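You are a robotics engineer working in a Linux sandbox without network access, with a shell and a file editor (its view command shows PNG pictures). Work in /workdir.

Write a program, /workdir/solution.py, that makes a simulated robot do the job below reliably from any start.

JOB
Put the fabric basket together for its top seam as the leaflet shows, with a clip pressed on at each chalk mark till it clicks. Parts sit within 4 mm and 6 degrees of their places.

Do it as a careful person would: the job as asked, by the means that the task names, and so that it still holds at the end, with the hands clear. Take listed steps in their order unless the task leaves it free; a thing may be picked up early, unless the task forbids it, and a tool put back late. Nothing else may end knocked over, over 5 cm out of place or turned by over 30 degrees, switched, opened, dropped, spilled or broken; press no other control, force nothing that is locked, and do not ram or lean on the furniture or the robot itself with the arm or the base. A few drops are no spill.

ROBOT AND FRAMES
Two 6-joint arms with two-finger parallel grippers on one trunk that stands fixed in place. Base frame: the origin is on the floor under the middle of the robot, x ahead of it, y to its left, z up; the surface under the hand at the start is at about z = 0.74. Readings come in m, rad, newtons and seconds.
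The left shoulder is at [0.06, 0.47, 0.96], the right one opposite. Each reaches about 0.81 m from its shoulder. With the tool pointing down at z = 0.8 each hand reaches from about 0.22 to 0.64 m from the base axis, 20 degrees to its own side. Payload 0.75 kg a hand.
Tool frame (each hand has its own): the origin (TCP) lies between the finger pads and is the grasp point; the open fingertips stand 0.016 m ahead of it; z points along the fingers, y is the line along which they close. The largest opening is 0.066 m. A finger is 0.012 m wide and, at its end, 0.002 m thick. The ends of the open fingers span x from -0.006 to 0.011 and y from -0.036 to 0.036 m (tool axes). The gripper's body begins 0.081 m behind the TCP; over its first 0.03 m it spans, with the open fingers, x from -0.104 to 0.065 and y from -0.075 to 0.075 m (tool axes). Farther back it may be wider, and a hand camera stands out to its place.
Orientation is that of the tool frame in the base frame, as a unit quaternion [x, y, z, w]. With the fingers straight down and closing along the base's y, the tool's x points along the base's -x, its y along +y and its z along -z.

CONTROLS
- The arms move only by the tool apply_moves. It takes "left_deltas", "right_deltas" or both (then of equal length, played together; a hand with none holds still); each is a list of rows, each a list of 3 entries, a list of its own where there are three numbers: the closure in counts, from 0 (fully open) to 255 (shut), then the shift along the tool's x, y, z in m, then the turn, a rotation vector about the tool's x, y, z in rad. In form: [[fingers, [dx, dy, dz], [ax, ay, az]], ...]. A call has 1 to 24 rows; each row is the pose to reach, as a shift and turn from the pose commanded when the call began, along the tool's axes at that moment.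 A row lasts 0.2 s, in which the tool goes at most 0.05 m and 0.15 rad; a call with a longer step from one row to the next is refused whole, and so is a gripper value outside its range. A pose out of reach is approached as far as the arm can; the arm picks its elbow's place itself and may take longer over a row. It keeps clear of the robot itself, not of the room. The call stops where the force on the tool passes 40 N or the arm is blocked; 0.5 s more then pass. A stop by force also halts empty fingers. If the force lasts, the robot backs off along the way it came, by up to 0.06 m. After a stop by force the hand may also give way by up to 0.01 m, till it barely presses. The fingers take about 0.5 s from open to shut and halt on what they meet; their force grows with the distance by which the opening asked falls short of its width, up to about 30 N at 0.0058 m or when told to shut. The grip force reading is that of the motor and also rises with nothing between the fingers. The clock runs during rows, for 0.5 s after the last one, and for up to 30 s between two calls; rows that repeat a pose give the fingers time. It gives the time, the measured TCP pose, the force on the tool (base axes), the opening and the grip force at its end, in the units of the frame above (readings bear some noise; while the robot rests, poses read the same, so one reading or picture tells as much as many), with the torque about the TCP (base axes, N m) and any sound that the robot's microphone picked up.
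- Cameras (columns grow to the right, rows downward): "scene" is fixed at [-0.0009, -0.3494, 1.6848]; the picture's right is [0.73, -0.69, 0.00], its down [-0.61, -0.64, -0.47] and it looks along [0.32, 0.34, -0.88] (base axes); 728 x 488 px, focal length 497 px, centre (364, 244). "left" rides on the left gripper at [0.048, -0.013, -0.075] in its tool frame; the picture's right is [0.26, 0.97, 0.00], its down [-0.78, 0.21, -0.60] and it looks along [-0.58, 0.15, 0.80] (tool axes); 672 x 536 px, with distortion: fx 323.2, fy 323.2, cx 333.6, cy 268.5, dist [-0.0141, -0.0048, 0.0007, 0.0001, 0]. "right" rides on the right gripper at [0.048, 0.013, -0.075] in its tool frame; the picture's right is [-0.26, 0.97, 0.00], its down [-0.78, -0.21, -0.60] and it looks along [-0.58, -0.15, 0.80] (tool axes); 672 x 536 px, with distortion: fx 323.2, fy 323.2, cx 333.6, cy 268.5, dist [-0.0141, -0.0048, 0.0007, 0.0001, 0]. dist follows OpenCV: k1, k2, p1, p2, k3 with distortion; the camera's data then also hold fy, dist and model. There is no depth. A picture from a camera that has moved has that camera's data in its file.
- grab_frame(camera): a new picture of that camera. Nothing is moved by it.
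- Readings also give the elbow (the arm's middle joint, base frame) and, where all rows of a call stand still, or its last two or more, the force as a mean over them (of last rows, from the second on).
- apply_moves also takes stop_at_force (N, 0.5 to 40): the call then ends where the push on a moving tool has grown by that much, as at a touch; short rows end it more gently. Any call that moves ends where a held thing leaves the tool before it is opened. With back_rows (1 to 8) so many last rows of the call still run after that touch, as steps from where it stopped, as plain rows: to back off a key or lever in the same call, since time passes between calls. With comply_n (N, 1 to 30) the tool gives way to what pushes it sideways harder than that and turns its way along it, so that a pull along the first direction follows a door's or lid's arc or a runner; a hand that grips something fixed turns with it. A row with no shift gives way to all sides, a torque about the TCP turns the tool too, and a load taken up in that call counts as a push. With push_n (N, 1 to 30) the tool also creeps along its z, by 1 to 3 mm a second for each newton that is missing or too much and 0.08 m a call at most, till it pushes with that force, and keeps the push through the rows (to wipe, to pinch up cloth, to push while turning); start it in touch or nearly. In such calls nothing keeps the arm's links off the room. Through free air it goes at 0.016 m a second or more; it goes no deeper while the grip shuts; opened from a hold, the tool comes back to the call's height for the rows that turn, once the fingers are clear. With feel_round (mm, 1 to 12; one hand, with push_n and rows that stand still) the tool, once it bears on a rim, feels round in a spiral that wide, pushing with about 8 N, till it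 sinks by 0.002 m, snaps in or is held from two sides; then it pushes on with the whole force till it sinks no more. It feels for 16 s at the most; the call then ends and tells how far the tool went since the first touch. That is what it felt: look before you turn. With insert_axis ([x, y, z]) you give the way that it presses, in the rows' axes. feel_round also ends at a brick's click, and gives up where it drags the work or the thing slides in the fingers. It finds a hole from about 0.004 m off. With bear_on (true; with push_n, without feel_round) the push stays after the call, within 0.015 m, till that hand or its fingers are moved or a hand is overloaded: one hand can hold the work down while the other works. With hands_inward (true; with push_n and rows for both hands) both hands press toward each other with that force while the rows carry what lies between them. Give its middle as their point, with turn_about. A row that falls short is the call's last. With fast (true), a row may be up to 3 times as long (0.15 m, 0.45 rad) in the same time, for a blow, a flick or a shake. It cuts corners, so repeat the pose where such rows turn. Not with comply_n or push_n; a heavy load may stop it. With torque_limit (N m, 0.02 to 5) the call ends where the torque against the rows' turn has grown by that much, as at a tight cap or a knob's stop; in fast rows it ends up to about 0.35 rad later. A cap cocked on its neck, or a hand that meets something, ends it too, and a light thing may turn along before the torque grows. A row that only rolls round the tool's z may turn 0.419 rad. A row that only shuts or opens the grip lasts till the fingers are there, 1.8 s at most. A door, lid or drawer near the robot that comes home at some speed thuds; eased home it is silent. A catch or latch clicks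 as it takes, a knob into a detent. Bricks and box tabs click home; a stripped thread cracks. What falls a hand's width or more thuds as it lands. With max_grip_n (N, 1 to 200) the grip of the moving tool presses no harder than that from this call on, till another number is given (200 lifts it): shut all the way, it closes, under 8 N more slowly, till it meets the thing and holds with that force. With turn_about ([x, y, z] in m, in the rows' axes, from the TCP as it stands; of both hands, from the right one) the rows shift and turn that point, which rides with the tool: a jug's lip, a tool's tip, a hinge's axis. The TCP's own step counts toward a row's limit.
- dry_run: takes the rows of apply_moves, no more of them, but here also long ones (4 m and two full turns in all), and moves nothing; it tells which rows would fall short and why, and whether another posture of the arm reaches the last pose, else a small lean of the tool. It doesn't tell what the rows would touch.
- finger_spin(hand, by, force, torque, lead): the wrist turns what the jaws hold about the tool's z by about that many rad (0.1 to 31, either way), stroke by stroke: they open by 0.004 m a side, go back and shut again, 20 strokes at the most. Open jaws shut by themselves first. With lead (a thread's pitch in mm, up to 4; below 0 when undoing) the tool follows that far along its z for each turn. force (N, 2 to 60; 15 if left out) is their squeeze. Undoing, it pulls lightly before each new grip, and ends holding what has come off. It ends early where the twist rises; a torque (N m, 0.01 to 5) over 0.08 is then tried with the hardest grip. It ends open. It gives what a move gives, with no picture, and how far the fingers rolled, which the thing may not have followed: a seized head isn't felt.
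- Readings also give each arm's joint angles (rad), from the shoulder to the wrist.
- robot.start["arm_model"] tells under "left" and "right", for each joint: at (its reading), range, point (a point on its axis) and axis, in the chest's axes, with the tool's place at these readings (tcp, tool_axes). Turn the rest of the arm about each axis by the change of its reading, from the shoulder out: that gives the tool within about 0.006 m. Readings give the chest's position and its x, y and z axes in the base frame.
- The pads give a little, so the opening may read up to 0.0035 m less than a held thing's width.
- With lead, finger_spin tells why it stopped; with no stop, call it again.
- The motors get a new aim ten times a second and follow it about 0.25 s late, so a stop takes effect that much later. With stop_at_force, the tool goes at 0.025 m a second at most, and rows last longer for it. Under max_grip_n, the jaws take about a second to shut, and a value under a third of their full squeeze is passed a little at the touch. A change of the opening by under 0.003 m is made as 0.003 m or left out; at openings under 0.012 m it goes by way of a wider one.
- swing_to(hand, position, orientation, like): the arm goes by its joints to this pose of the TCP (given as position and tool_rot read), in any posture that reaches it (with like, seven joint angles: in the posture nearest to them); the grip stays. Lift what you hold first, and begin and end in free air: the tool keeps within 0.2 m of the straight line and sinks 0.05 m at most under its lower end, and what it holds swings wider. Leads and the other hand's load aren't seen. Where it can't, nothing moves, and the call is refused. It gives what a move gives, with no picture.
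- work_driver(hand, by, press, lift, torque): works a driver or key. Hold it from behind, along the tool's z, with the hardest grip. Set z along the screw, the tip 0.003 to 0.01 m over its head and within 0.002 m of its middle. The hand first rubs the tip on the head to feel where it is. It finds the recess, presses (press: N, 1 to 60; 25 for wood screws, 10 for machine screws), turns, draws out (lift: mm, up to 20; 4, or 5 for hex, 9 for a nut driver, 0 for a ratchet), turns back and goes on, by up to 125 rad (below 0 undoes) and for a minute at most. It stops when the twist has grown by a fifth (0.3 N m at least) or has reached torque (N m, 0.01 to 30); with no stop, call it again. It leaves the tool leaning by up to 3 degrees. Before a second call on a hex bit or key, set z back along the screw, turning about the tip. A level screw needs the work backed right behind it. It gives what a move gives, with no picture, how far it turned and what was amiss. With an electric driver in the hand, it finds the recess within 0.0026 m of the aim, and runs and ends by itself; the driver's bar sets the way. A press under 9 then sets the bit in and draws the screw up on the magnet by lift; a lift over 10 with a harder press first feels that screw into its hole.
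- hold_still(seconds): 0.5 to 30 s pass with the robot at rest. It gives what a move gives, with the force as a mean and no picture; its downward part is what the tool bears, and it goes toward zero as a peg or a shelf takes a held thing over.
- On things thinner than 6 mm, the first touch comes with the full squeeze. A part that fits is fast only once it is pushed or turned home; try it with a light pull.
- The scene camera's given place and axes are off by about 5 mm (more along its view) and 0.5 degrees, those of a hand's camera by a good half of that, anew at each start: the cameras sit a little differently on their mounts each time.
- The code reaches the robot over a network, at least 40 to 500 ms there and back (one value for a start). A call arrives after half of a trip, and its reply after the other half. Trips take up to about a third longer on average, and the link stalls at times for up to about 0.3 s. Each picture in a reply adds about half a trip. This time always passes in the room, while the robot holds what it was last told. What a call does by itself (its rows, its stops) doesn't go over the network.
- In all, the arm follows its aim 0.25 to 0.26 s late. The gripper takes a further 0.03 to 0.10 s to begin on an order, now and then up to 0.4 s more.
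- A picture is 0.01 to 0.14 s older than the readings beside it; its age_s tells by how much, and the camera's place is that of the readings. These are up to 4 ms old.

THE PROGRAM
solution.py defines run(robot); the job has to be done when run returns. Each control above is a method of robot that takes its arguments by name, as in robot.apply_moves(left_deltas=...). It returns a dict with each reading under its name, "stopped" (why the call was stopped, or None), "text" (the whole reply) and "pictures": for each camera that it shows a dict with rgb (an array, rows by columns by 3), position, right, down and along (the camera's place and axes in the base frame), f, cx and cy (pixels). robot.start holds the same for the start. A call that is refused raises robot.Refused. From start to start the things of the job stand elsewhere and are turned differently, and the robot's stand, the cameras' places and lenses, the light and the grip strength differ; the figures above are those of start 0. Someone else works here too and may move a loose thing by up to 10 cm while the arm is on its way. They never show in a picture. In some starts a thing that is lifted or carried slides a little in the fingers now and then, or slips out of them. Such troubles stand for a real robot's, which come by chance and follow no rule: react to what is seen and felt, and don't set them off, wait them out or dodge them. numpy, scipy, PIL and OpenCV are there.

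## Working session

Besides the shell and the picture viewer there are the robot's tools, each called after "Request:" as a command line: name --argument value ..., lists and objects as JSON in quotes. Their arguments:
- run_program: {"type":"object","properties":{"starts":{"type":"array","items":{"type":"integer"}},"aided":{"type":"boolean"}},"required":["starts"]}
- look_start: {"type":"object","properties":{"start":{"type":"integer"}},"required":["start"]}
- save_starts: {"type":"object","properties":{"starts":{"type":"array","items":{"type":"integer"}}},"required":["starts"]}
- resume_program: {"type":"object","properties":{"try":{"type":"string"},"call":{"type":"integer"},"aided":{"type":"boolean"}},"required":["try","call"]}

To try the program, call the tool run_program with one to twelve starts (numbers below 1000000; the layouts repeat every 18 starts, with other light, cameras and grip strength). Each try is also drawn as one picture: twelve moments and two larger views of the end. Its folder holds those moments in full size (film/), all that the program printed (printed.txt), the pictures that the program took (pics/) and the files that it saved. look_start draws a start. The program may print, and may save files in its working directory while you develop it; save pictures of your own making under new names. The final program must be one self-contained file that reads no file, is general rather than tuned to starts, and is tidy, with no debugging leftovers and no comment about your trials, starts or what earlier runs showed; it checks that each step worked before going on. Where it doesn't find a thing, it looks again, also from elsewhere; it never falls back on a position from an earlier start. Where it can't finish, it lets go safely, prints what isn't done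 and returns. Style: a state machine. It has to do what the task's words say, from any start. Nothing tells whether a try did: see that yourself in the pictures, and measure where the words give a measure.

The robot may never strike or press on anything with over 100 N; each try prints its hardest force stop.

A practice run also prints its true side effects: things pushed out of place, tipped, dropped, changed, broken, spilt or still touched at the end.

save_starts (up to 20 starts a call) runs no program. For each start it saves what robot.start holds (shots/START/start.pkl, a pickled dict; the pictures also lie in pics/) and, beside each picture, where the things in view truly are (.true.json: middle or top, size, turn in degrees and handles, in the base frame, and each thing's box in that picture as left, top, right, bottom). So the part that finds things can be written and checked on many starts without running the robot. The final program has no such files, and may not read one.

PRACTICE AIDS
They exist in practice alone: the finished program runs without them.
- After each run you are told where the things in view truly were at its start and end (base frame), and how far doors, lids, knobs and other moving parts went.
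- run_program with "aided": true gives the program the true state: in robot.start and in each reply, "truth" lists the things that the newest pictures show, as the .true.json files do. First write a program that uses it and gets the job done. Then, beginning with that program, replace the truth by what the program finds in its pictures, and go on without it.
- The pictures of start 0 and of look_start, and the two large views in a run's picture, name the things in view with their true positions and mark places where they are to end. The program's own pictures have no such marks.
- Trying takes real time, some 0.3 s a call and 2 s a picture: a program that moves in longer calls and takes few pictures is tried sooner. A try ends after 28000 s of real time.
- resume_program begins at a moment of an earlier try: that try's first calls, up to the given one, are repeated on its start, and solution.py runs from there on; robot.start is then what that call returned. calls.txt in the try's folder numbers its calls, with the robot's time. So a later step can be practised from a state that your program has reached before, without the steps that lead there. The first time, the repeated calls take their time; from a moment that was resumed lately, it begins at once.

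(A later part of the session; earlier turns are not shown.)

View /workdir/runs/071_start8122/film.png

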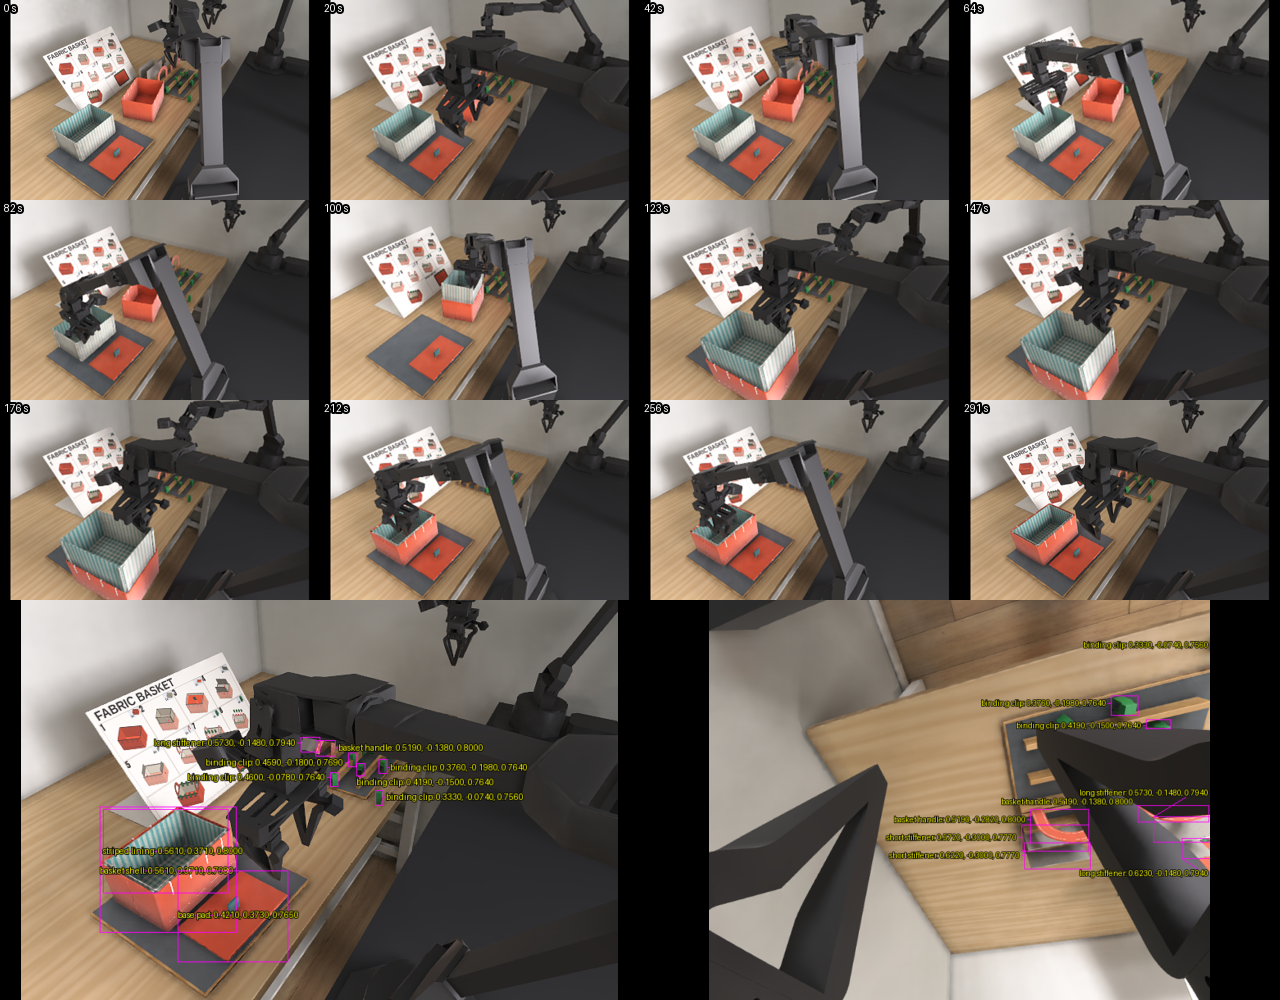

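View /workdir/v/a.png

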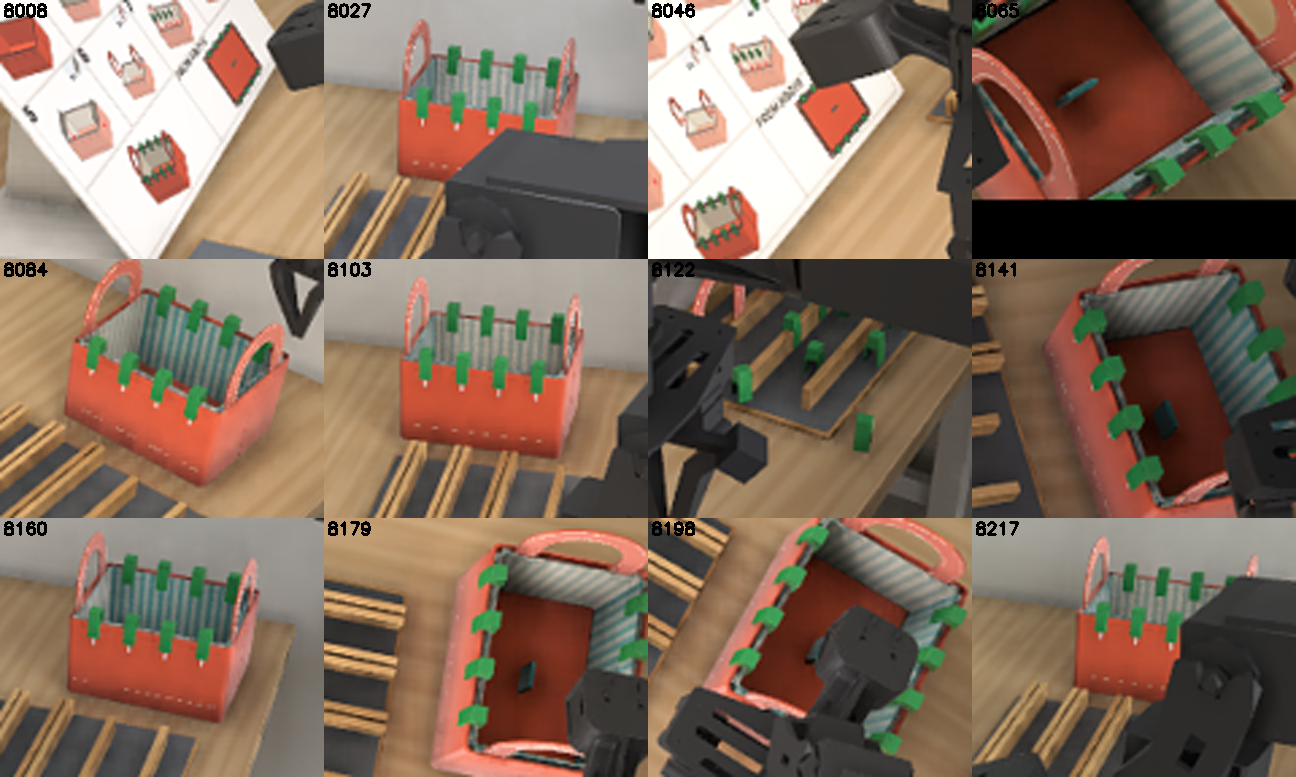

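```bash
cd /workdir && ls; ls dev src keep | head -150; cat dev/mk.py; wc -l src/*; grep -n "^def \|^class \|^    def " solution.py
```

```text
dev
keep
pics
runs
shots
solution.py
src
start0
v
x
dev:
a1.py
base0.py
c.sh
e100.py
e101.py
e102.py
e90.py
e91.py
e92.py
e93.py
e94.py
e95.py
e96.py
e97.py
ed.py
ends.py
finger.pkl
fits.pkl
l.sh
lib.py
mk.py
mk.sh
mont.py
mount.pkl
names.py
src_ctx7
src_v1
t1.py
t10.py
t100.py
t101.py
t11.py
t12.py
t13.py
t14.py
t15.py
t16.py
t2.py
t20.py
t21.py
t22.py
t23.py
t24.py
t25.py
t26.py
t27.py
t3.py
t30.py
t31.py
t32.py
t33.py
t34.py
t35.py
t36.py
t37.py
t4.py
t40.py
t41.py
t42.py
t43.py
t44.py
t45.py
t46.py
t47.py
t48.py
t49.py
t5.py
t50.py
t51.py
t52.py
t53.py
t54.py
t55.py
t56.py
t57.py
t58.py
t59.py
t6.py
t60.py
t61.py
t62.py
t63.py
t64.py
t65.py
t66.py
t67.py
t68.py
t7.py
t70.py
t71.py
t72.py
t73.py
t74.py
t75.py
t76.py
t77.py
t78.py
t79.py
t8.py
t80.py
t81.py
t82.py
t83.py
t84.py
t85.py
t86.py
t87.py
t9.py
t90.py
t91.py
t92.py
t93.py
t94.py
t95.py
t96.py
t97.py
t98.py
t99.py
t_bleach.py
t_bleach2.py
t_far.py
t_light.py
t_opt.py
t_reg.py
t_second.py
t_track.py
t_v.py
tri.py
x1.py
x2.py
x3.py
x4.py
x5.py
x6.py
x7.py
x8.py
x_body.py
x_handle.py
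x_short.py
x_skew.py
x_stop.py
x_watch.py
x_watch2.py
xlib.py
zoom.py

keep:
final_049.py
final_055.py
#!/usr/bin/env python3
"""mk.py [final] | [resume RUN CALL [STATE]] [extra.py]"""
import sys, glob, re, ast
a=sys.argv[1:]; src=''.join(open(f).read() for f in sorted(glob.glob('/workdir/src/*.py')))
if a[:1]==['final']:
    src=''.join(l for l in src.splitlines(True) if not l.rstrip().endswith('#D'))
else:
    src=src.replace("    job, state = Job(robot), 'survey'\n",'')
    src+=open('/workdir/dev/xlib.py').read()
    for f in a:
        if f.endswith('.py'): src+=open(f).read()
    a=[x for x in a if not x.endswith('.py')]
    if a[:1]==['resume']:
        f=sorted(glob.glob(f'/workdir/runs/{a[1]}/c{int(a[2]):04d}_*.ck'))[0]; print(f)
        src+=f"\nRESUME=({open(f,'rb').read()!r},{int(a[2])},{(a[3] if len(a)>3 else None)!r})\n"
ast.parse(src); open('/workdir/solution.py','w').write(src); print(src.count('\n'),'lines')
    98 src/a_geom.py
   412 src/b_vision.py
   169 src/c_models.py
   106 src/d_hand.py
   313 src/e_arm.py
   140 src/f_clips.py
  1018 src/g_job.py
  2256 total
26:def turn(vector):
30:def turn_of(R):
34:def rx(a):
38:def ry(a):
42:def rz(a):
46:def unit(v):
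50:def wrap(a, period=2 * np.pi):
54:class Pose:
57:    def __init__(self, p=(0, 0, 0), R=None):
61:    def __mul__(self, other):
64:    def __call__(self, points):
67:    def inv(self):
70:    def shifted(self, *d):
73:    def turned(self, R, about):
77:    def toward(self, other, share):
81:    def apart(self, other):
85:    def yaw(self):
89:    def tilt(self):
93:def flat(x, y, z, yaw=0.0):
103:def ramp(x, low, high):
107:class Shot:
110:    def __init__(self, picture, camera=None, balance=(1, 1, 1)):
121:    def distort(self, x):
129:    def project(self, points):
133:    def rays(self, pixels):
140:    def on_level(self, pixels, z):
144:    def sample(self, image, pixels):
150:    def uncovered(self, things):
158:    def colour(self, name):
199:class Model:
202:    def __init__(self, spacing=4.0):
206:    def block(self, low, high, kind, rounding=0.0, outline='xyz', margin=0.0, spacing=None, place=Pose()):
221:    def edge(self, a, b, n1, n2, r, kind, spacing=None):
228:    def done(self):
236:    def hit(self, origin, d):
248:    def depth_in(self, points):
265:def outline(shot, model, pose, others=()):
299:def edge_scores(shot, at, normal, rules, reach):
309:    def fall(name, rows):
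322:def find_edges(shot, at, normal, rules, reach):
339:def best_shift(s, score, J, middle, spread):
358:class Fit:
361:    def __init__(self, pose, share=0.0, count=0):
364:    def merit(self, penalty=2.0):
369:def fit_outline(shot, model, pose, spread, reaches=(14, 6), others=(), anchor=None, pivot=(0, 0, 0)):
379:    def slopes():
410:def box_sums(shot, images, size, places, level):
431:def search_box(shot, colour, size, level, around, reach=0.22, count=3):
437:    def merit(places):
442:    def grid(xs, yaws):
457:class Patch:
460:    def __init__(self, shot, point, per_mm, others=()):
479:    def silhouette(self, model, pose, half):
485:    def scores(self, model, poses, shifts, slack):
492:    def overlap(self, model, pose):
500:def best_match(patches, model, poses, shifts, slack=0, bonus=0.0):
507:def lattice(reach, step, a=(1, 0, 0), b=(0, 1, 0)):
519:def add_shell(m):
531:def mouth_model():
544:def add_lining(m, z=0, ribs='xyz'):
555:def add_pad(m):
560:def basket_model(padded):
570:def rack_model():
581:def card_model(length, height):
585:def handle_model():
596:def clip_model():
610:def obstacle(*blocks):
629:def rim_pattern(points):
642:def match_rim(shot, basket, spot, others, half=36, reach=12):
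666:def match_marks(shot, basket, seats):
686:def camera_mount(side):
704:def hide_fingers(shot, tool, gap, margin=5):
715:def white_balance(picture, side):
723:def find_mount(picture, side):
735:    def seen(x, points=P):
739:    def fit_from(x):
758:def hand_points(gap):
774:def clearance(pose, gap, obstacles, carried=np.zeros((0, 3))):
798:def joints_for(side, pose):
810:def pose_at(side, q):
816:class Setback(Exception):
820:class Blocked(Setback):
824:class Astray(Setback):
828:class Arm:
831:    def __init__(self, robot, side, scene):
841:    def call(self, control, **arguments):
848:    def take(self, reply):
855:    def restart(self):
861:    def now(self):
865:    def goal(self):
868:    def joints(self, pose):
871:    def leeway(self, *poses):
876:    def room(self, pose, obstacles):
888:    def aims_for(self, path):
897:    def send(self, aims, **options):
921:    def swing(self, pose):
931:    def straight(self, start, pose, step):
938:    def line(self, *poses, step=0.02, **options):
943:    def raised(self, pose, height):
951:    def rise(self, by, step=0.008):
954:    def travel(self, pose, step=0.035):
970:    def arrive(self, pose, point=(0, 0, 0), within=0.001, weights=np.diag([1, 1, 0.6]), rise=0.02, tries=3):
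992:    def sink(self, *poses, step=0.002, **options):
998:    def press(self, *newtons):
1005:    def fingers(self, gap):
1017:    def close_on(self, thickness):
1024:    def squeeze(self, newtons):
1030:    def holding(self):
1035:    def look(self):
1045:    def calibrated(self):
1048:    def learn_mount(self, picture):
1053:    def learn(self, shot, pose, level, height, name):
1074:    def view(self, point, distance, yaw, slant):
1080:    def look_at(self, point, distance, swing=0.0, slant=25, screens=()):
1106:def green_spots(shot):
1114:class Clip:
1117:    def __init__(self, attitude, base, share=1.0):
1121:    def pose(self):
1125:    def middle(self):
1129:def floor_misfit(points, levels, rack):
1137:def match_clip(shots, spot, rack, others, reach=0.016):
1158:def refine_clip(shot, clip, others, reach, swing):
1166:def pinpoint_clip(shot, clip, others):
1175:def held_clip(shot, tool, held):
1191:def clip_grip(closing, lean):
1205:def askew_grips(clip, obstacles):
1212:def slope(tool):
1217:def can_rest(attitude, grip):
1224:def onward_grips(stage):
1244:class Part:
1247:    def __init__(self, name, model, colours, size, level, need):
1260:def pinch(point, yaw, tilt):
1265:def wall_grips(half_x, half_y, z, tilts, ways=(90, -90), from_corner=1.0):
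1272:def upright(pose, level=None):
1276:class Insert:
1282:    def __init__(self, part, grips, home, before, after, tops, slack):
1287:class Sheet:
1290:    def __init__(self, name, model, length, height, slot, along, wall, level):
1297:    def grip(self, tilt, extra=0.0):
1304:def inserts():
1313:def sheets():
1321:class Scene:
1327:    def __init__(self):
1336:    def basket(self):
1339:    def fittings(self, basket):
1342:    def waiting(self):
1345:    def obstacles(self, arm, but=None):
1361:    def undone(self):
1365:class Job:
1368:    def __init__(self, robot):
1378:    def locate(self, arm, part, distance=0.25, swing=0, slant=25, hidden=0.0):
1413:    def calibrate(self, arm, part, views):
1424:    def grasp(self, arm, model, pose, hold, thickness, rise=0.03, within=0.0008, over=0.002):
1436:    def pick_up(self, arm, part, pose, hold, thickness):
1448:    def see_held(self, arm, shot, play, need=0.0):
1474:    def basket_in(self, shot, arm):
1485:    def let_sink(self, arm):
1495:    def withdraw(self, arm):
1499:    def park(self, arm):
1509:    def next_step(self):
1519:    def survey(self):
1531:    def take_insert(self):
1546:    def lowest(self, tool, heights):
1552:    def over_shell(self, height, corner=np.zeros(3), inset=0.0, lean=0.0):
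1559:    def see_mouth(self, shot):
1570:    def put_insert(self):
1592:    def lower_lining(self):
1605:    def lower_pad(self):
1623:    def tamp(self, pose, home, points):
1642:    def check_insert(self):
1660:    def choose_bench(self):
1682:    def take_basket(self):
1698:    def put_basket(self):
1715:    def sheet_plans(self, sheet, pose, basket, leeway):
1729:    def take_sheet(self):
1753:    def lift_sheet(self, pose, hold, rise):
1762:    def inward(self):
1766:    def regrip_sheet(self):
1781:    def see_gap(self, shot):
1789:    def over_gap(self, ahead, height, out=0.0, tilt=SHEET_TILT, sway=0.0):
1801:    def off_gap(self):
1807:    def put_sheet(self):
1831:    def thread(self, ahead, sway):
1841:    def lower_sheet(self):
1864:    def check_sheet(self):
1888:    def see_clips(self, point, distance, swing):
1900:    def find_clips(self):
1913:    def way_to(self, tool, obstacles, spare=0.0):
1921:    def seat_for(self, hold, obstacles, spare):
1931:    def free_places(self, near):
1947:    def rest_finder(self, obstacles, near):
1970:    def clip_plan(self, pose, spot, grips):
2000:    def see_clip(self, spot):
2015:    def take_clip(self):
2046:    def rest_clip(self):
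2062:    def press_clip(self):
2113:    def recover(self):
2130:    def put_back(self, arm):
2138:    def note_fall(self, model, pose):
2145:    def find_basket(self):
2153:    def finish(self):
2158:    def give_up(self):
2170:    def advance(self, state):
2192:def run(robot):
```

```bash
cd /workdir && python3 - <<'E'
import glob,cv2,numpy as np
rows=[]
for s in (8008,8046,8141,8217):
    fs=sorted(glob.glob(f'runs/071_start{s}/pics/*_right.png'), key=lambda f:int(f.split('/')[-1].split('_')[0]))[-3:]
    t=[]
    for f in fs:
        im=cv2.resize(cv2.imread(f),None,fx=0.66,fy=0.66,interpolation=cv2.INTER_AREA)
        cv2.putText(im,f'{s} '+f.split('/')[-1],(3,16),0,0.55,(255,255,255),2)
        t.append(im)
    rows.append(np.hstack(t))
cv2.imwrite('v/b.png',np.vstack(rows))
E
sed -n 1230,1720p solution.py
```

```text
    return [g for g in grips if any(can_rest(ATTITUDES[after] * flip, g) for flip in FLIPS)]


# ---------------------------------------------------------------- the job

PARKED = {'left': Pose([0.26, 0.42, 1.02], DOWN), 'right': Pose([0.28, -0.40, 1.02], DOWN)}
STRETCHED = 0.38  # rad; with the elbow straighter than this, a straight move may bend it the wrong way
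SHEET_MODELS = (LONG_CARD, SHORT_CARD, HANDLE)
SHEET_PLAY = (0.002, 0.0004, 0.025, 0.008)
SHEET_TILT = 0.096
CLIP_VIEWS = ((-0.05, -0.2), (-0.07, 0.13), (-0.07, -0.05), (-0.18, -0.1), (-0.17, 0.2), (-0.17, -0.3),
              (0.0, 0.28), (0.06, -0.05), (0.05, -0.3))


class Part:
    """A big thing that is searched by its colours: its model, outer size, level and the least share of a good fit."""

    def __init__(self, name, model, colours, size, level, need):
        self.name, self.model, self.colours, self.size, self.level, self.need = name, model, colours, size, level, need


REDS = ['deep red', 'sunlit red']
SHELL_PART = Part('shell', SHELL, REDS, (0.19, 0.14, 0.1), TABLE, 0.72)
LINED_PART = Part('shell', LINED, ['stripes'], (0.19, 0.14, 0.1), TABLE, 0.6)
BASKET_PART = Part('shell', BASKET, REDS, (0.19, 0.14, 0.1), TABLE, 0.6)
LINING_PART = Part('lining', LINING, ['stripes'], (0.18, 0.13, 0.096), MAT, 0.72)
PAD_PART = Part('pad', PAD, REDS, (0.167, 0.117, 0.004), MAT, 0.75)
RACK_PART = Part('rack', RACK, ['felt'], (0.28, 0.28, 0.008), TABLE, 0.58)


def pinch(point, yaw, tilt):
    """A tool pose on an upright wall that runs along yaw; the camera is ahead and the fingers lean ahead by tilt."""
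    return Pose(point, rz(yaw) @ ry(-tilt) @ rz(np.pi) @ DOWN)


def wall_grips(half_x, half_y, z, tilts, ways=(90, -90), from_corner=1.0):
    """Grips on a box's walls, in their middle or at some distance from the corner ahead."""
    walls = zip(rad([0, 180, 90, 270]), (half_x, half_x, half_y, half_y), (half_y, half_y, half_x, half_x))
    return [pinch(rz(a) @ [r, np.sign(b) * max(0, half - from_corner), z], a + b, rad(t))
            for (a, r, half), t, b in product(walls, tilts, rad(ways))]


def upright(pose, level=None):
    return flat(*pose.p[:2], pose.p[2] if level is None else level, pose.yaw)


class Insert:
    """The lining or the pad: its grips, its level at home, and the shell before and after it went in.

    tops are points on it to push on; slack is how far too high they may seem.
    """

    def __init__(self, part, grips, home, before, after, tops, slack):
        self.name, self.part, self.grips, self.home = part.name, part, grips, home
        self.before, self.after, self.tops, self.slack = before, after, np.array(tops), slack


class Sheet:
    """A stiffener or handle: where it waits in the rack, and its wall and final level in the basket."""

    def __init__(self, name, model, length, height, slot, along, wall, level):
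        self.name, self.model, self.length, self.height = name, model, length, height
        self.wall, self.level = wall, level
        self.in_rack = flat(slot / 1000, along, 0.008, np.pi / 2)
        self.home = wall.shifted(0, 0, level)
        self.corner = Pose([length / 2, 0, 0])

    def grip(self, tilt, extra=0.0):
        """A grip from which the camera sees the leading corner; with extra, it lies farther back for more reach."""
        lead = 0.036 + (0.0018 + extra) * tilt * (self.height + 0.085) / 0.177
        along = max(self.length / 2 - lead, -0.022 if self.model is HANDLE else 0.02 - self.length / 2)
        return pinch([along, 0, self.height - 0.003 - 10 * along ** 2 * (self.model is HANDLE)], 0, rad(tilt))


def inserts():
    lining_grips = wall_grips(0.0873, 0.0623, 0.088, (0, 12, -12, 24, -24, 35), (-90,), 0.033)
    tab_grips = [pinch([0, 0, 0.03], a, rad(t)) for t in (0, 10, -10, 20, -20, 28, -28) for a in (0, np.pi)]
    ways = np.array([[1, 0, 0], [-1, 0, 0], [0, 1, 0], [0, -1, 0]])
    lining_tops, pad_tops = ways * [0.087, 0.062, 0] + 0.096 * UP, ways * [0.045, 0.025, 0] + 0.004 * UP
    return [Insert(LINING_PART, lining_grips, 0.004, SHELL_PART, LINED_PART, lining_tops, 0.0035),
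            Insert(PAD_PART, tab_grips, 0.007, LINED_PART, BASKET_PART, pad_tops, 0.006)]


def sheets():
    sides = [flat(0, s * 0.06525, 0) for s in (1, -1)]
    ends = [flat(s * 0.09025, 0, 0, np.pi / 2) for s in (1, -1)]
    return ([Sheet('long stiffener', LONG_CARD, 0.154, 0.092, x, 0.062, w, 0.004) for x, w in zip(SLOTS[1:], sides)]
            + [Sheet('short stiffener', SHORT_CARD, 0.104, 0.058, x, -0.09, w, 0.004) for x, w in zip(SLOTS[1:], ends)]
            + [Sheet('handle', HANDLE, 0.104, 0.104, SLOTS[0], y, w, 0.062) for y, w in zip((-0.072, 0.072), ends)])


class Scene:
    """What is known of the things on the table, and what is still to be done.

    The first places only tell where the search begins: nothing is gripped before it has been seen.
    """

    def __init__(self):
        self.place = {'shell': flat(0.45, 0.05, TABLE), 'lining': flat(0.5, 0.38, MAT),
                      'pad': flat(0.38, 0.38, MAT), 'rack': flat(0.44, -0.23, TABLE)}
        self.inserts, self.sheets = inserts(), sheets()
        self.seats = [flat(x / 1000, s * 0.0655, RIM - 0.019) for s in (-1, 1) for x in MARKS]
        self.fitted, self.spots, self.arms = [], [], []
        self.surveyed = self.on_bench = False

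    @property
    def basket(self):
        return self.inserts[0].before if self.inserts else BASKET_PART

    def fittings(self, basket):
        return [(model, basket * pose) for model, pose in self.fitted]

    def waiting(self):
        return [(sheet.model, self.place['rack'] * sheet.in_rack) for sheet in self.sheets]

    def obstacles(self, arm, but=None):
        """The things that an arm has to keep clear of, without its load and the clip at the spot `but`."""
        rack, basket = self.place['rack'], self.place['shell']
        things = [(RACK, rack), (MAT_BULK, flat(0.45, 0.38, TABLE)), PLATE]
        if arm.load not in (None, CLIP):
            things.append((STREWN_BULK, rack))
        things += [(HAND_BULK, other.now) for other in self.arms if other is not arm]
        things += self.waiting()[arm.load in SHEET_MODELS:]
        things += [(SPOT_BULK, flat(*p[:2], TABLE)) for p in self.spots if p is not but]
        if not self.surveyed:
            return things + [(MAT_BULK, flat(0.45, y, TABLE + 0.01)) for y in (-0.3, 0.05)]
        if arm.load is not BASKET:
            bulks = {HANDLE: HANDLE_BULK, CLIP: CLIP_BULK}
            things += [(BASKET_BULK, basket)] + [(bulks[m], pose) for m, pose in self.fittings(basket) if m in bulks]
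        return things + [(SIDE_WALL, flat(*rack.p))]

    def undone(self):
        return [x.name for x in self.inserts + self.sheets] + ['clip'] * len(self.seats)


class Job:
    """The states of the job are the methods that return the name of the next state."""

    def __init__(self, robot):
        self.scene = Scene()
        self.left, self.right = self.scene.arms = [Arm(robot, side, self.scene) for side in ('left', 'right')]
        self.place = self.scene.place
        self.source = self.target = self.bench = self.planned = self.hold = self.failed = None
        self.setbacks = self.effort = 0
        self.astray, self.skew, self.tried = False, Pose(), []

    # ------------------------------------------------------------ finding and grasping

    def locate(self, arm, part, distance=0.25, swing=0, slant=25, hidden=0.0):
        """Fits a standing part where it was last seen; else searches around, also from other sides.

        hidden: the share of its outline that something else may cover.
        """
        guess = upright(self.place[part.name], part.level)
        spread = (0.01, 0.01, 0.004, 0.015, 0.015, 0.06) if arm.calibrated else (0.02, 0.02, 0.015, 0.05, 0.05, 0.1)
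        aim, far = guess.p, distance

        def fit_from(pose):
            others = self.scene.fittings(pose) if part is BASKET_PART else []
            others += [(a.load, a.now * a.held) for a in self.scene.arms if a.load]
            return fit_outline(shot, part.model, pose, spread, (25, 12, 5), others)

        for attempt in range(8):
            shot = arm.look_at(aim * [1, 1, 0] + [0, 0, part.level + part.size[2] / 2], far, swing, slant)
            fit = fit_from(guess)
            for colour in part.colours:
                if fit.share >= part.need and fit.count > 90:
                    break
                boxes = search_box(shot, colour, part.size, part.level, aim)
                starts = [p * flat(0, 0, 0, a) for p in boxes for a in (0, -0.15, 0.15)]
                period = np.pi / 2 if part is RACK_PART else np.pi
                starts = [flat(*p.p, guess.yaw + wrap(p.yaw - guess.yaw, period)) for p in starts]
                fit = max([fit] + [fit_from(p) for p in starts], key=lambda f: f.share * (f.count > 90))
            if fit.share >= part.need * (1 - hidden) and fit.count > 90:
                guess, self.place[part.name] = upright(fit.pose, part.level), upright(fit.pose)
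                if far == distance and np.linalg.norm((guess.p - aim)[:2]) < 0.04:
                    return shot, fit.pose
                aim, far = guess.p, distance
            else:
                swing += (50, -100)[attempt % 2]
                aim, far = guess.p + 0.08 * (attempt > 1) * rz(2.1 * attempt)[0], 0.38
        raise Setback(f'the {part.name} is not found')

    def calibrate(self, arm, part, views):
        """Learns the arm's joint offsets from several views of one part."""
        name = len(arm.sightings)
        for distance, swing, slant in views:
            before = self.place[part.name]
            shot, pose = self.locate(arm, part, distance, swing, slant)
            if pose.apart(before)[0] > (0.012 if arm.calibrated else 0.035):
                name = len(arm.sightings)
            pose = arm.learn(shot, pose, part.level, part.size[2], name)
            self.place[part.name] = upright(pose, part.level)

    def grasp(self, arm, model, pose, hold, thickness, rise=0.03, within=0.0008, over=0.002):
        """Centres the open hand on a part by strokes that rise so high, closes it gently and checks the opening."""
        if rise:
            arm.arrive(pose * hold, (0, 0, 0), within, np.diag([0.5, 1, 0.45]) @ (pose * hold).R.T, rise, 4)
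        self.source = arm.goal
        arm.close_on(thickness)
        held = arm.now.inv() * pose
        arm.load, arm.held = model, held.shifted(0, -held(hold.p)[1], 0)
        if not max(0.0006, thickness - 0.0035) < arm.gap < thickness + over:
            arm.fingers(0.033 + over)
            raise Setback('the grip has missed')

    def pick_up(self, arm, part, pose, hold, thickness):
        """Goes over a big part, looks whether it still stands there and lifts it."""
        arm.fingers(0.036)
        arm.travel(arm.raised(pose * hold, (pose * hold).p[2] + 0.055))
        shot = arm.look()
        fit = fit_outline(shot, part.model, pose, (0.003, 0.003, 0.002, 0.008, 0.008, 0.02), (12, 5), pivot=hold.p)
        if fit.share < 0.66:
            raise Setback(f'the {part.name} is no longer there')
        pose = upright(fit.pose)
        self.grasp(arm, part.model, pose.shifted(fit.pose(hold.p) - pose(hold.p)), hold, thickness)
        arm.rise(0.03)

    def see_held(self, arm, shot, play, need=0.0):
        """Refits the held part, and tells by how much it has swung in the fingers.

        play: how far it may have slid along and across the pads, turned between them and leant against them.
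        need: a fit under this share is passed over; without it, the part has to be plain to see.
        """
        others = [(self.scene.basket.model, self.place['shell'])] * (arm.load is not BASKET)

        def fit_with(wider, swing, reaches):
            spread = np.array([wider * play[0], play[1], wider * play[0], play[3], wider * play[2], play[3]])
            axes = arm.held.R.T ** 2
            return fit_outline(shot, arm.load, arm.now * Pose([0, 0, 0], ry(swing)) * arm.held,
                               np.r_[axes @ spread[:3], axes @ spread[3:]], reaches, others, pivot=arm.held.inv().p)

        fit = fit_with(1, 0, (14, 6))
        if fit.share < (0.88 if arm.load in SHEET_MODELS else 0.72):
            wide = max((fit_with(3, a, (30, 12, 5)) for a in np.arange(-4, 5) * 0.09), key=lambda f: f.merit(0.5))
            fit = wide if wide.share > max(0.75, fit.share + 0.1) and wide.merit(0.5) > fit.merit(0.5) + 7 else fit
        if fit.share < need:
            return 0.0
        if fit.share < 0.62:
            raise Setback('the part does not hang in the hand as it should')
        swing = fit.pose.apart(arm.now * arm.held)[1]
        arm.held = arm.now.inv() * fit.pose
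        return swing

    def basket_in(self, shot, arm):
        """Refits the basket in a picture from close above it."""
        model, before = self.scene.basket.model, upright(self.place['shell'], TABLE)
        others = self.scene.fittings(before) + ([(arm.load, arm.now * arm.held)] if arm.load else [])
        fit = max((fit_outline(shot, model, before, (far, far, 0.002, 0.008, 0.008, 5 * far), reaches, others)
                   for far, reaches in ((0.0015, (4,)), (0.004, (10, 5)), (0.01, (26, 12, 5)))), key=Fit.merit)
        if fit.share < 0.4 or fit.count < 15:
            raise Astray('the basket is not where it was')
        self.place['shell'] = fit.pose
        return fit

    def let_sink(self, arm):
        """Lets go of a part that slides home by itself, and feels that it has left the fingers."""
        load, held = arm.load, arm.held
        arm.fingers(AJAR)
        arm.fingers(0)
        if arm.gap > 0.0006:
            arm.load, arm.held = load, held
            raise Blocked('it does not sink in')
        arm.fingers(AJAR)

    def withdraw(self, arm):
        arm.rise(0.05, 0.015)
        arm.fingers(OPEN)

    def park(self, arm):
        """A stretched arm is swung; if it stays stretched, its aim is called back before it is swung again."""
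        if arm.q[2] < STRETCHED:
            arm.swing(PARKED[arm.side])
        if arm.q[2] < STRETCHED:
            arm.swing(arm.now)
            arm.swing(PARKED[arm.side])
        if arm.goal.apart(PARKED[arm.side])[0] > 0.02:
            arm.travel(PARKED[arm.side])

    def next_step(self):
        scene, self.setbacks, self.effort, self.failed, self.tried = self.scene, 0, 0, None, []
        if scene.inserts:
            return 'take_insert'
        if not scene.on_bench:
            return 'find_clips'
        return 'take_sheet' if scene.sheets else 'take_clip' if scene.seats else 'finish'

    # ------------------------------------------------------------ states: lining and pad

    def survey(self):
        """Each arm learns its offsets; skew is what then remains between the right arm's view and the left one's."""
        self.park(self.left)
        self.calibrate(self.right, RACK_PART, ((0.33, -30, 25), (0.3, 50, 30), (0.3, -90, 25), (0.26, -10, 45)))
        by_right = upright(self.locate(self.right, SHELL_PART, 0.3)[1], TABLE)
        self.park(self.right)
        self.calibrate(self.left, SHELL_PART, ((0.3, 0, 30), (0.27, 60, 25), (0.27, -50, 25), (0.24, 20, 45)))
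        if (np.array(self.place['shell'].apart(by_right)) < [0.055, 0.1]).all():
            self.skew = self.place['shell'] * by_right.inv()
        self.scene.surveyed = True
        return self.next_step()

    def take_insert(self):
        arm, insert, shell = self.left, self.scene.inserts[0], self.place['shell']
        self.park(self.right)
        arm.fingers(OPEN)
        pose = upright(self.locate(arm, insert.part, 0.24)[1])

        def merit(option):
            start, end = pose * option[0], shell * option[1] * option[0]
            room = arm.leeway(start, start.shifted(0, 0, 0.06), end, end.shifted(0, 0, 0.125))
            return min(room, 0.2) - 0.003 * slope(start) + abs(option[0].p[1]) - 10 * (room < 0)

        hold, self.target = max(((h, f) for h in insert.grips for f in FLIPS), key=merit)
        self.pick_up(arm, insert.part, pose, hold, 0.0025 if insert.part is LINING_PART else 0.004)
        return 'put_insert'

    def lowest(self, tool, heights):
        """The first of some heights at which the fingers, shut or ajar, stay clear of the basket's walls."""
        walls = [(SHELL_BULK, self.place['shell'])]
        clear = (z for z in heights if all(clearance(tool(z), gap, walls) > 0.003 for gap in (0.003, AJAR)))
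        return next(clear, heights[-1])

    def over_shell(self, height, corner=np.zeros(3), inset=0.0, lean=0.0):
        """The tool pose for the held insert; a corner of it may be set in from the walls, with the rest leaning up."""
        sx, sy, _ = np.sign(corner)
        leaning = turn([-0.14 * sy * lean, 0.1 * sx * lean, 0])
        part = Pose(corner + [-sx * inset, -sy * inset, height], leaning) * Pose(-corner)
        return self.place['shell'] * self.target * part * self.left.held.inv()

    def see_mouth(self, shot):
        """Refits the shell under the held lining, starting from places at which more of its rim would show."""
        before, lining = upright(self.place['shell'], TABLE), [(LINING, self.left.now * self.left.held)]
        outward = np.sign(before.inv()(shot.camera.p)) * [1, 1, 0]
        spread = (0.008, 0.008, 0.002, 0.008, 0.008, 0.03)
        fit = max((fit_outline(shot, MOUTH, before * Pose(far * outward), spread, reaches, lining, before)
                   for far, reaches in ((0, (5,)), (0.004, (12, 5)), (0.008, (30, 12, 5)))), key=Fit.merit)
        if fit.share < 0.75 or fit.count < 12:
            raise Astray('the shell is not where it was')
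        self.place['shell'] = fit.pose

    def put_insert(self):
        """Lines the part up over the shell, by the hand's camera."""
        arm, lining = self.left, self.scene.inserts[0].part is LINING_PART
        aside = (self.place['shell'] * self.target).R @ (np.sign((arm.held.inv() * arm.mount).p) * [-0.012, -0.012, 0])
        arm.travel(self.over_shell(0.125).shifted(aside * lining), 0.025)
        shot = arm.look()
        self.see_held(arm, shot, (0.002, 0.0006, 0.02, 0.015))
        if lining:
            self.see_mouth(shot)
        for _ in range(4):
            arm.arrive(self.over_shell(0.109), arm.held.p)
            shot = arm.look()
            if lining:
                self.see_held(arm, shot, (0.001, 0.0004, 0.01, 0.01), 0.75)
                self.see_mouth(shot)
            else:
                self.basket_in(shot, arm)
            miss = (self.place['shell'] * self.target).inv() * arm.now * arm.held
            if np.abs(miss.p[:2]).max() < (0.0015 if lining else 0.0025) and miss.apart(Pose())[1] < 0.014:
                break
        return 'lower_lining' if lining else 'lower_pad'

    def lower_lining(self):
        """Once it is in the shell's mouth, the lining is held loosely, so that it can't jam."""
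        arm = self.left
        arm.sink(self.over_shell(0.087))
        arm.sink(self.over_shell(0.072), step=0.003)
        arm.squeeze(2)
        height = self.lowest(self.over_shell, np.arange(0.006, 0.1, 0.001))
        with suppress(Blocked):
            arm.sink(self.over_shell(height), step=0.005, stop_at_force=14)
        arm.fingers(AJAR)
        self.withdraw(arm)
        return 'check_insert'

    def lower_pad(self):
        """The pad goes in by one corner, which slides up to the walls; then it is set level and lowered."""
        arm = self.left
        corner = max((np.array([x, y, 0]) for x, y in product((-0.0835, 0.0835), (-0.0585, 0.0585))),
                     key=lambda c: arm.leeway(self.over_shell(0.106, c, 0.004, 1)))
        arm.sink(self.over_shell(0.107, corner, 0.004, 1), self.over_shell(0.091, corner, 0.004, 1), step=0.003)
        arm.sink(self.over_shell(0.09, corner, -0.0045, 1), self.over_shell(0.087, corner, -0.0045),
                 self.over_shell(0.077), step=0.003)
        if self.see_held(arm, arm.look(), (0.002, 0.0006, 0.02, 0.015), 0.75) > rad(4):
            raise Blocked('the pad has caught on the rim')
        height = self.lowest(self.over_shell, np.arange(0.009, 0.1, 0.001))
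        with suppress(Blocked):
            arm.sink(self.over_shell(height), step=0.005, stop_at_force=14)
        arm.fingers(AJAR)
        arm.line(arm.raised(arm.goal, TABLE + 0.15), step=0.015)
        arm.fingers(OPEN)
        return 'check_insert'

    def tamp(self, pose, home, points):
        """Pushes the highest of some points on a part down to its place at home, with the nearer hand's fingers."""
        point = max(points, key=lambda p: pose(p)[2] - home(p)[2])
        lift = max(pose(point)[2], TABLE + RIM) - home(point)[2] + 0.02
        arm, other = sorted(self.scene.arms, key=lambda a: np.linalg.norm(home(point) - SHOULDER[a.side]))
        view = Pose() if arm is self.left or self.scene.on_bench else self.skew.inv()
        obstacles = [(SHELL_BULK, view * self.place['shell']), (SIDE_WALL, flat(*self.place['rack'].p))]
        tools = [view * pinch(home(point), home.yaw + rad(a), rad(t)) * Pose(-FINGERTIP)
                 for t in (0, 15, -15, 30, -30) for a in (45, 135, 225, 315)]
        tool = max(tools, key=lambda t: min(arm.leeway(t, t.shifted(0, 0, lift)) / 50,
                                            clearance(t, 0, obstacles) + 0.004, 0.002))
        self.park(other)
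        arm.fingers(0)
        arm.travel(arm.raised(tool, tool.p[2] + lift))
        with suppress(Blocked):
            arm.line(tool, step=0.004, stop_at_force=12)
        arm.line(arm.raised(arm.goal, max(arm.goal.p[2] + 0.03, TABLE + 0.15)), step=0.015)
        arm.fingers(OPEN)

    def check_insert(self):
        arm, insert = self.left, self.scene.inserts[0]
        self.park(self.right)
        shot, shell = self.locate(arm, insert.after, 0.24, 40 * (self.setbacks % 3), 15, 0.4)
        home = shell.shifted(0, 0, insert.home)
        starts = [(0, 0.03, (10, 5))] + [(z, 0.1, (24, 10, 5)) for z in np.arange(0.01, 0.1, 0.015)]
        fit = max((fit_outline(shot, insert.part.model, home.shifted(0, 0, z), (0.002, 0.002, 0.005, lean, lean, 0.02),
                               reaches, [(insert.before.model, shell)]) for z, lean, reaches in starts), key=Fit.merit)
        if fit.share < 0.6:
            raise Setback(f'the {insert.name} is not seen in the shell')
        if (fit.pose(insert.tops) - home(insert.tops))[:, 2].max() > insert.slack + 0.001 * self.setbacks:
            self.tamp(fit.pose, home, insert.tops)
            raise Setback(f'the {insert.name} sat too high')
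        self.scene.inserts.pop(0)
        return self.next_step()

    # ------------------------------------------------------------ states: the basket goes beside the rack

    def choose_bench(self):
        """Picks a place beside the rack from which all sheets are in reach.

        Clips that lie there are moved first, and so are those that a jolt might throw off the rack's front edge.
        """
        rack = self.place['rack']
        xs = np.arange(max(0.42, rack.p[0] - 0.07), 0.515, 0.005)
        benches = [flat(x, rack.p[1] - 0.262, TABLE) for x in xs]

        def in_way(bench):
            return [p for p in self.scene.spots if (np.abs(bench.inv()(p)[:2]) < [0.17, 0.097]).all()]

        def serves(bench):
            return all(self.sheet_plans(sheet, rack * sheet.in_rack, bench, 0.02) for sheet in self.scene.sheets)

        liked = sorted(benches, key=lambda b: len(in_way(b)) + abs(b.p[0] - 0.45))
        self.bench = next(filter(serves, liked), benches[0])
        brink = [p for p in self.scene.spots if (np.abs(rack.inv()(p)[:2] + [0.143, 0]) < [0.007, 0.145]).all()]
        blocking = in_way(self.bench) + brink * (self.setbacks == 0 and self.effort < 20)
        self.scene.spots.sort(key=lambda p: not any(p is b for b in blocking))
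        return 'take_clip' if blocking else 'take_basket'

    def take_basket(self):
        arm = self.right
        arm.fingers(OPEN)
        basket = upright(self.locate(arm, BASKET_PART, 0.25, slant=40)[1])
        wall = [(SIDE_WALL, flat(*self.place['rack'].p))]

        def merit(option):
            start, end = basket * option[0], self.bench * option[1] * option[0]
            room = arm.leeway(start, start.shifted(0, 0, 0.06), end, end.shifted(0, 0, 0.135))
            return min(room, 0.2) - 0.003 * slope(start) - 10 * (room < 0 or clearance(end, 0.04, wall) < 0.01)

        grips = wall_grips(0.0905, 0.0655, 0.09, (0, 12, -12, 20, -20, 28, -28, 35, -35, 42, -42))
        hold, self.target = max(((h, f) for h in grips for f in FLIPS), key=merit)
        self.pick_up(arm, BASKET_PART, basket, hold, 0.009)
        return 'put_basket'

    def put_basket(self):
        arm, target = self.right, self.bench * self.target
        arm.travel(target.shifted(0, 0, 0.03) * arm.held.inv(), 0.025)
        self.see_held(arm, arm.look(), (0.003, 0.002, 0.05, 0.008), 0.9)
        with suppress(Blocked):
            arm.line(target.shifted(0, 0, -0.002) * arm.held.inv(), step=0.003, stop_at_force=14)
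        if not arm.holding or (arm.now * arm.held).p[2] > TABLE + 0.015:
            raise Blocked('the basket is not set down')
        arm.fingers(0.036)
        self.withdraw(arm)
        self.place['shell'] = upright(target, TABLE) * (HALF_TURN if target.R[0, 0] < 0 else Pose())
        self.scene.on_bench = True
        self.calibrate(arm, BASKET_PART, ((0.24, 0, 25), (0.22, 80, 25), (0.22, -80, 25)))
        return self.next_step()

    # ------------------------------------------------------------ states: stiffeners and handles

    def sheet_plans(self, sheet, pose, basket, leeway):
        """The grips that are in reach, each with the sheet's way round in the rack and in the wall; best first."""
        arm, options = self.right, []
        obstacles = [(SIDE_WALL, flat(*self.place['rack'].p))]
        for tilt, extra in product((0, 10, 20, 28, 35), (0, 0.0008)):
            hold = sheet.grip(tilt, extra)
```

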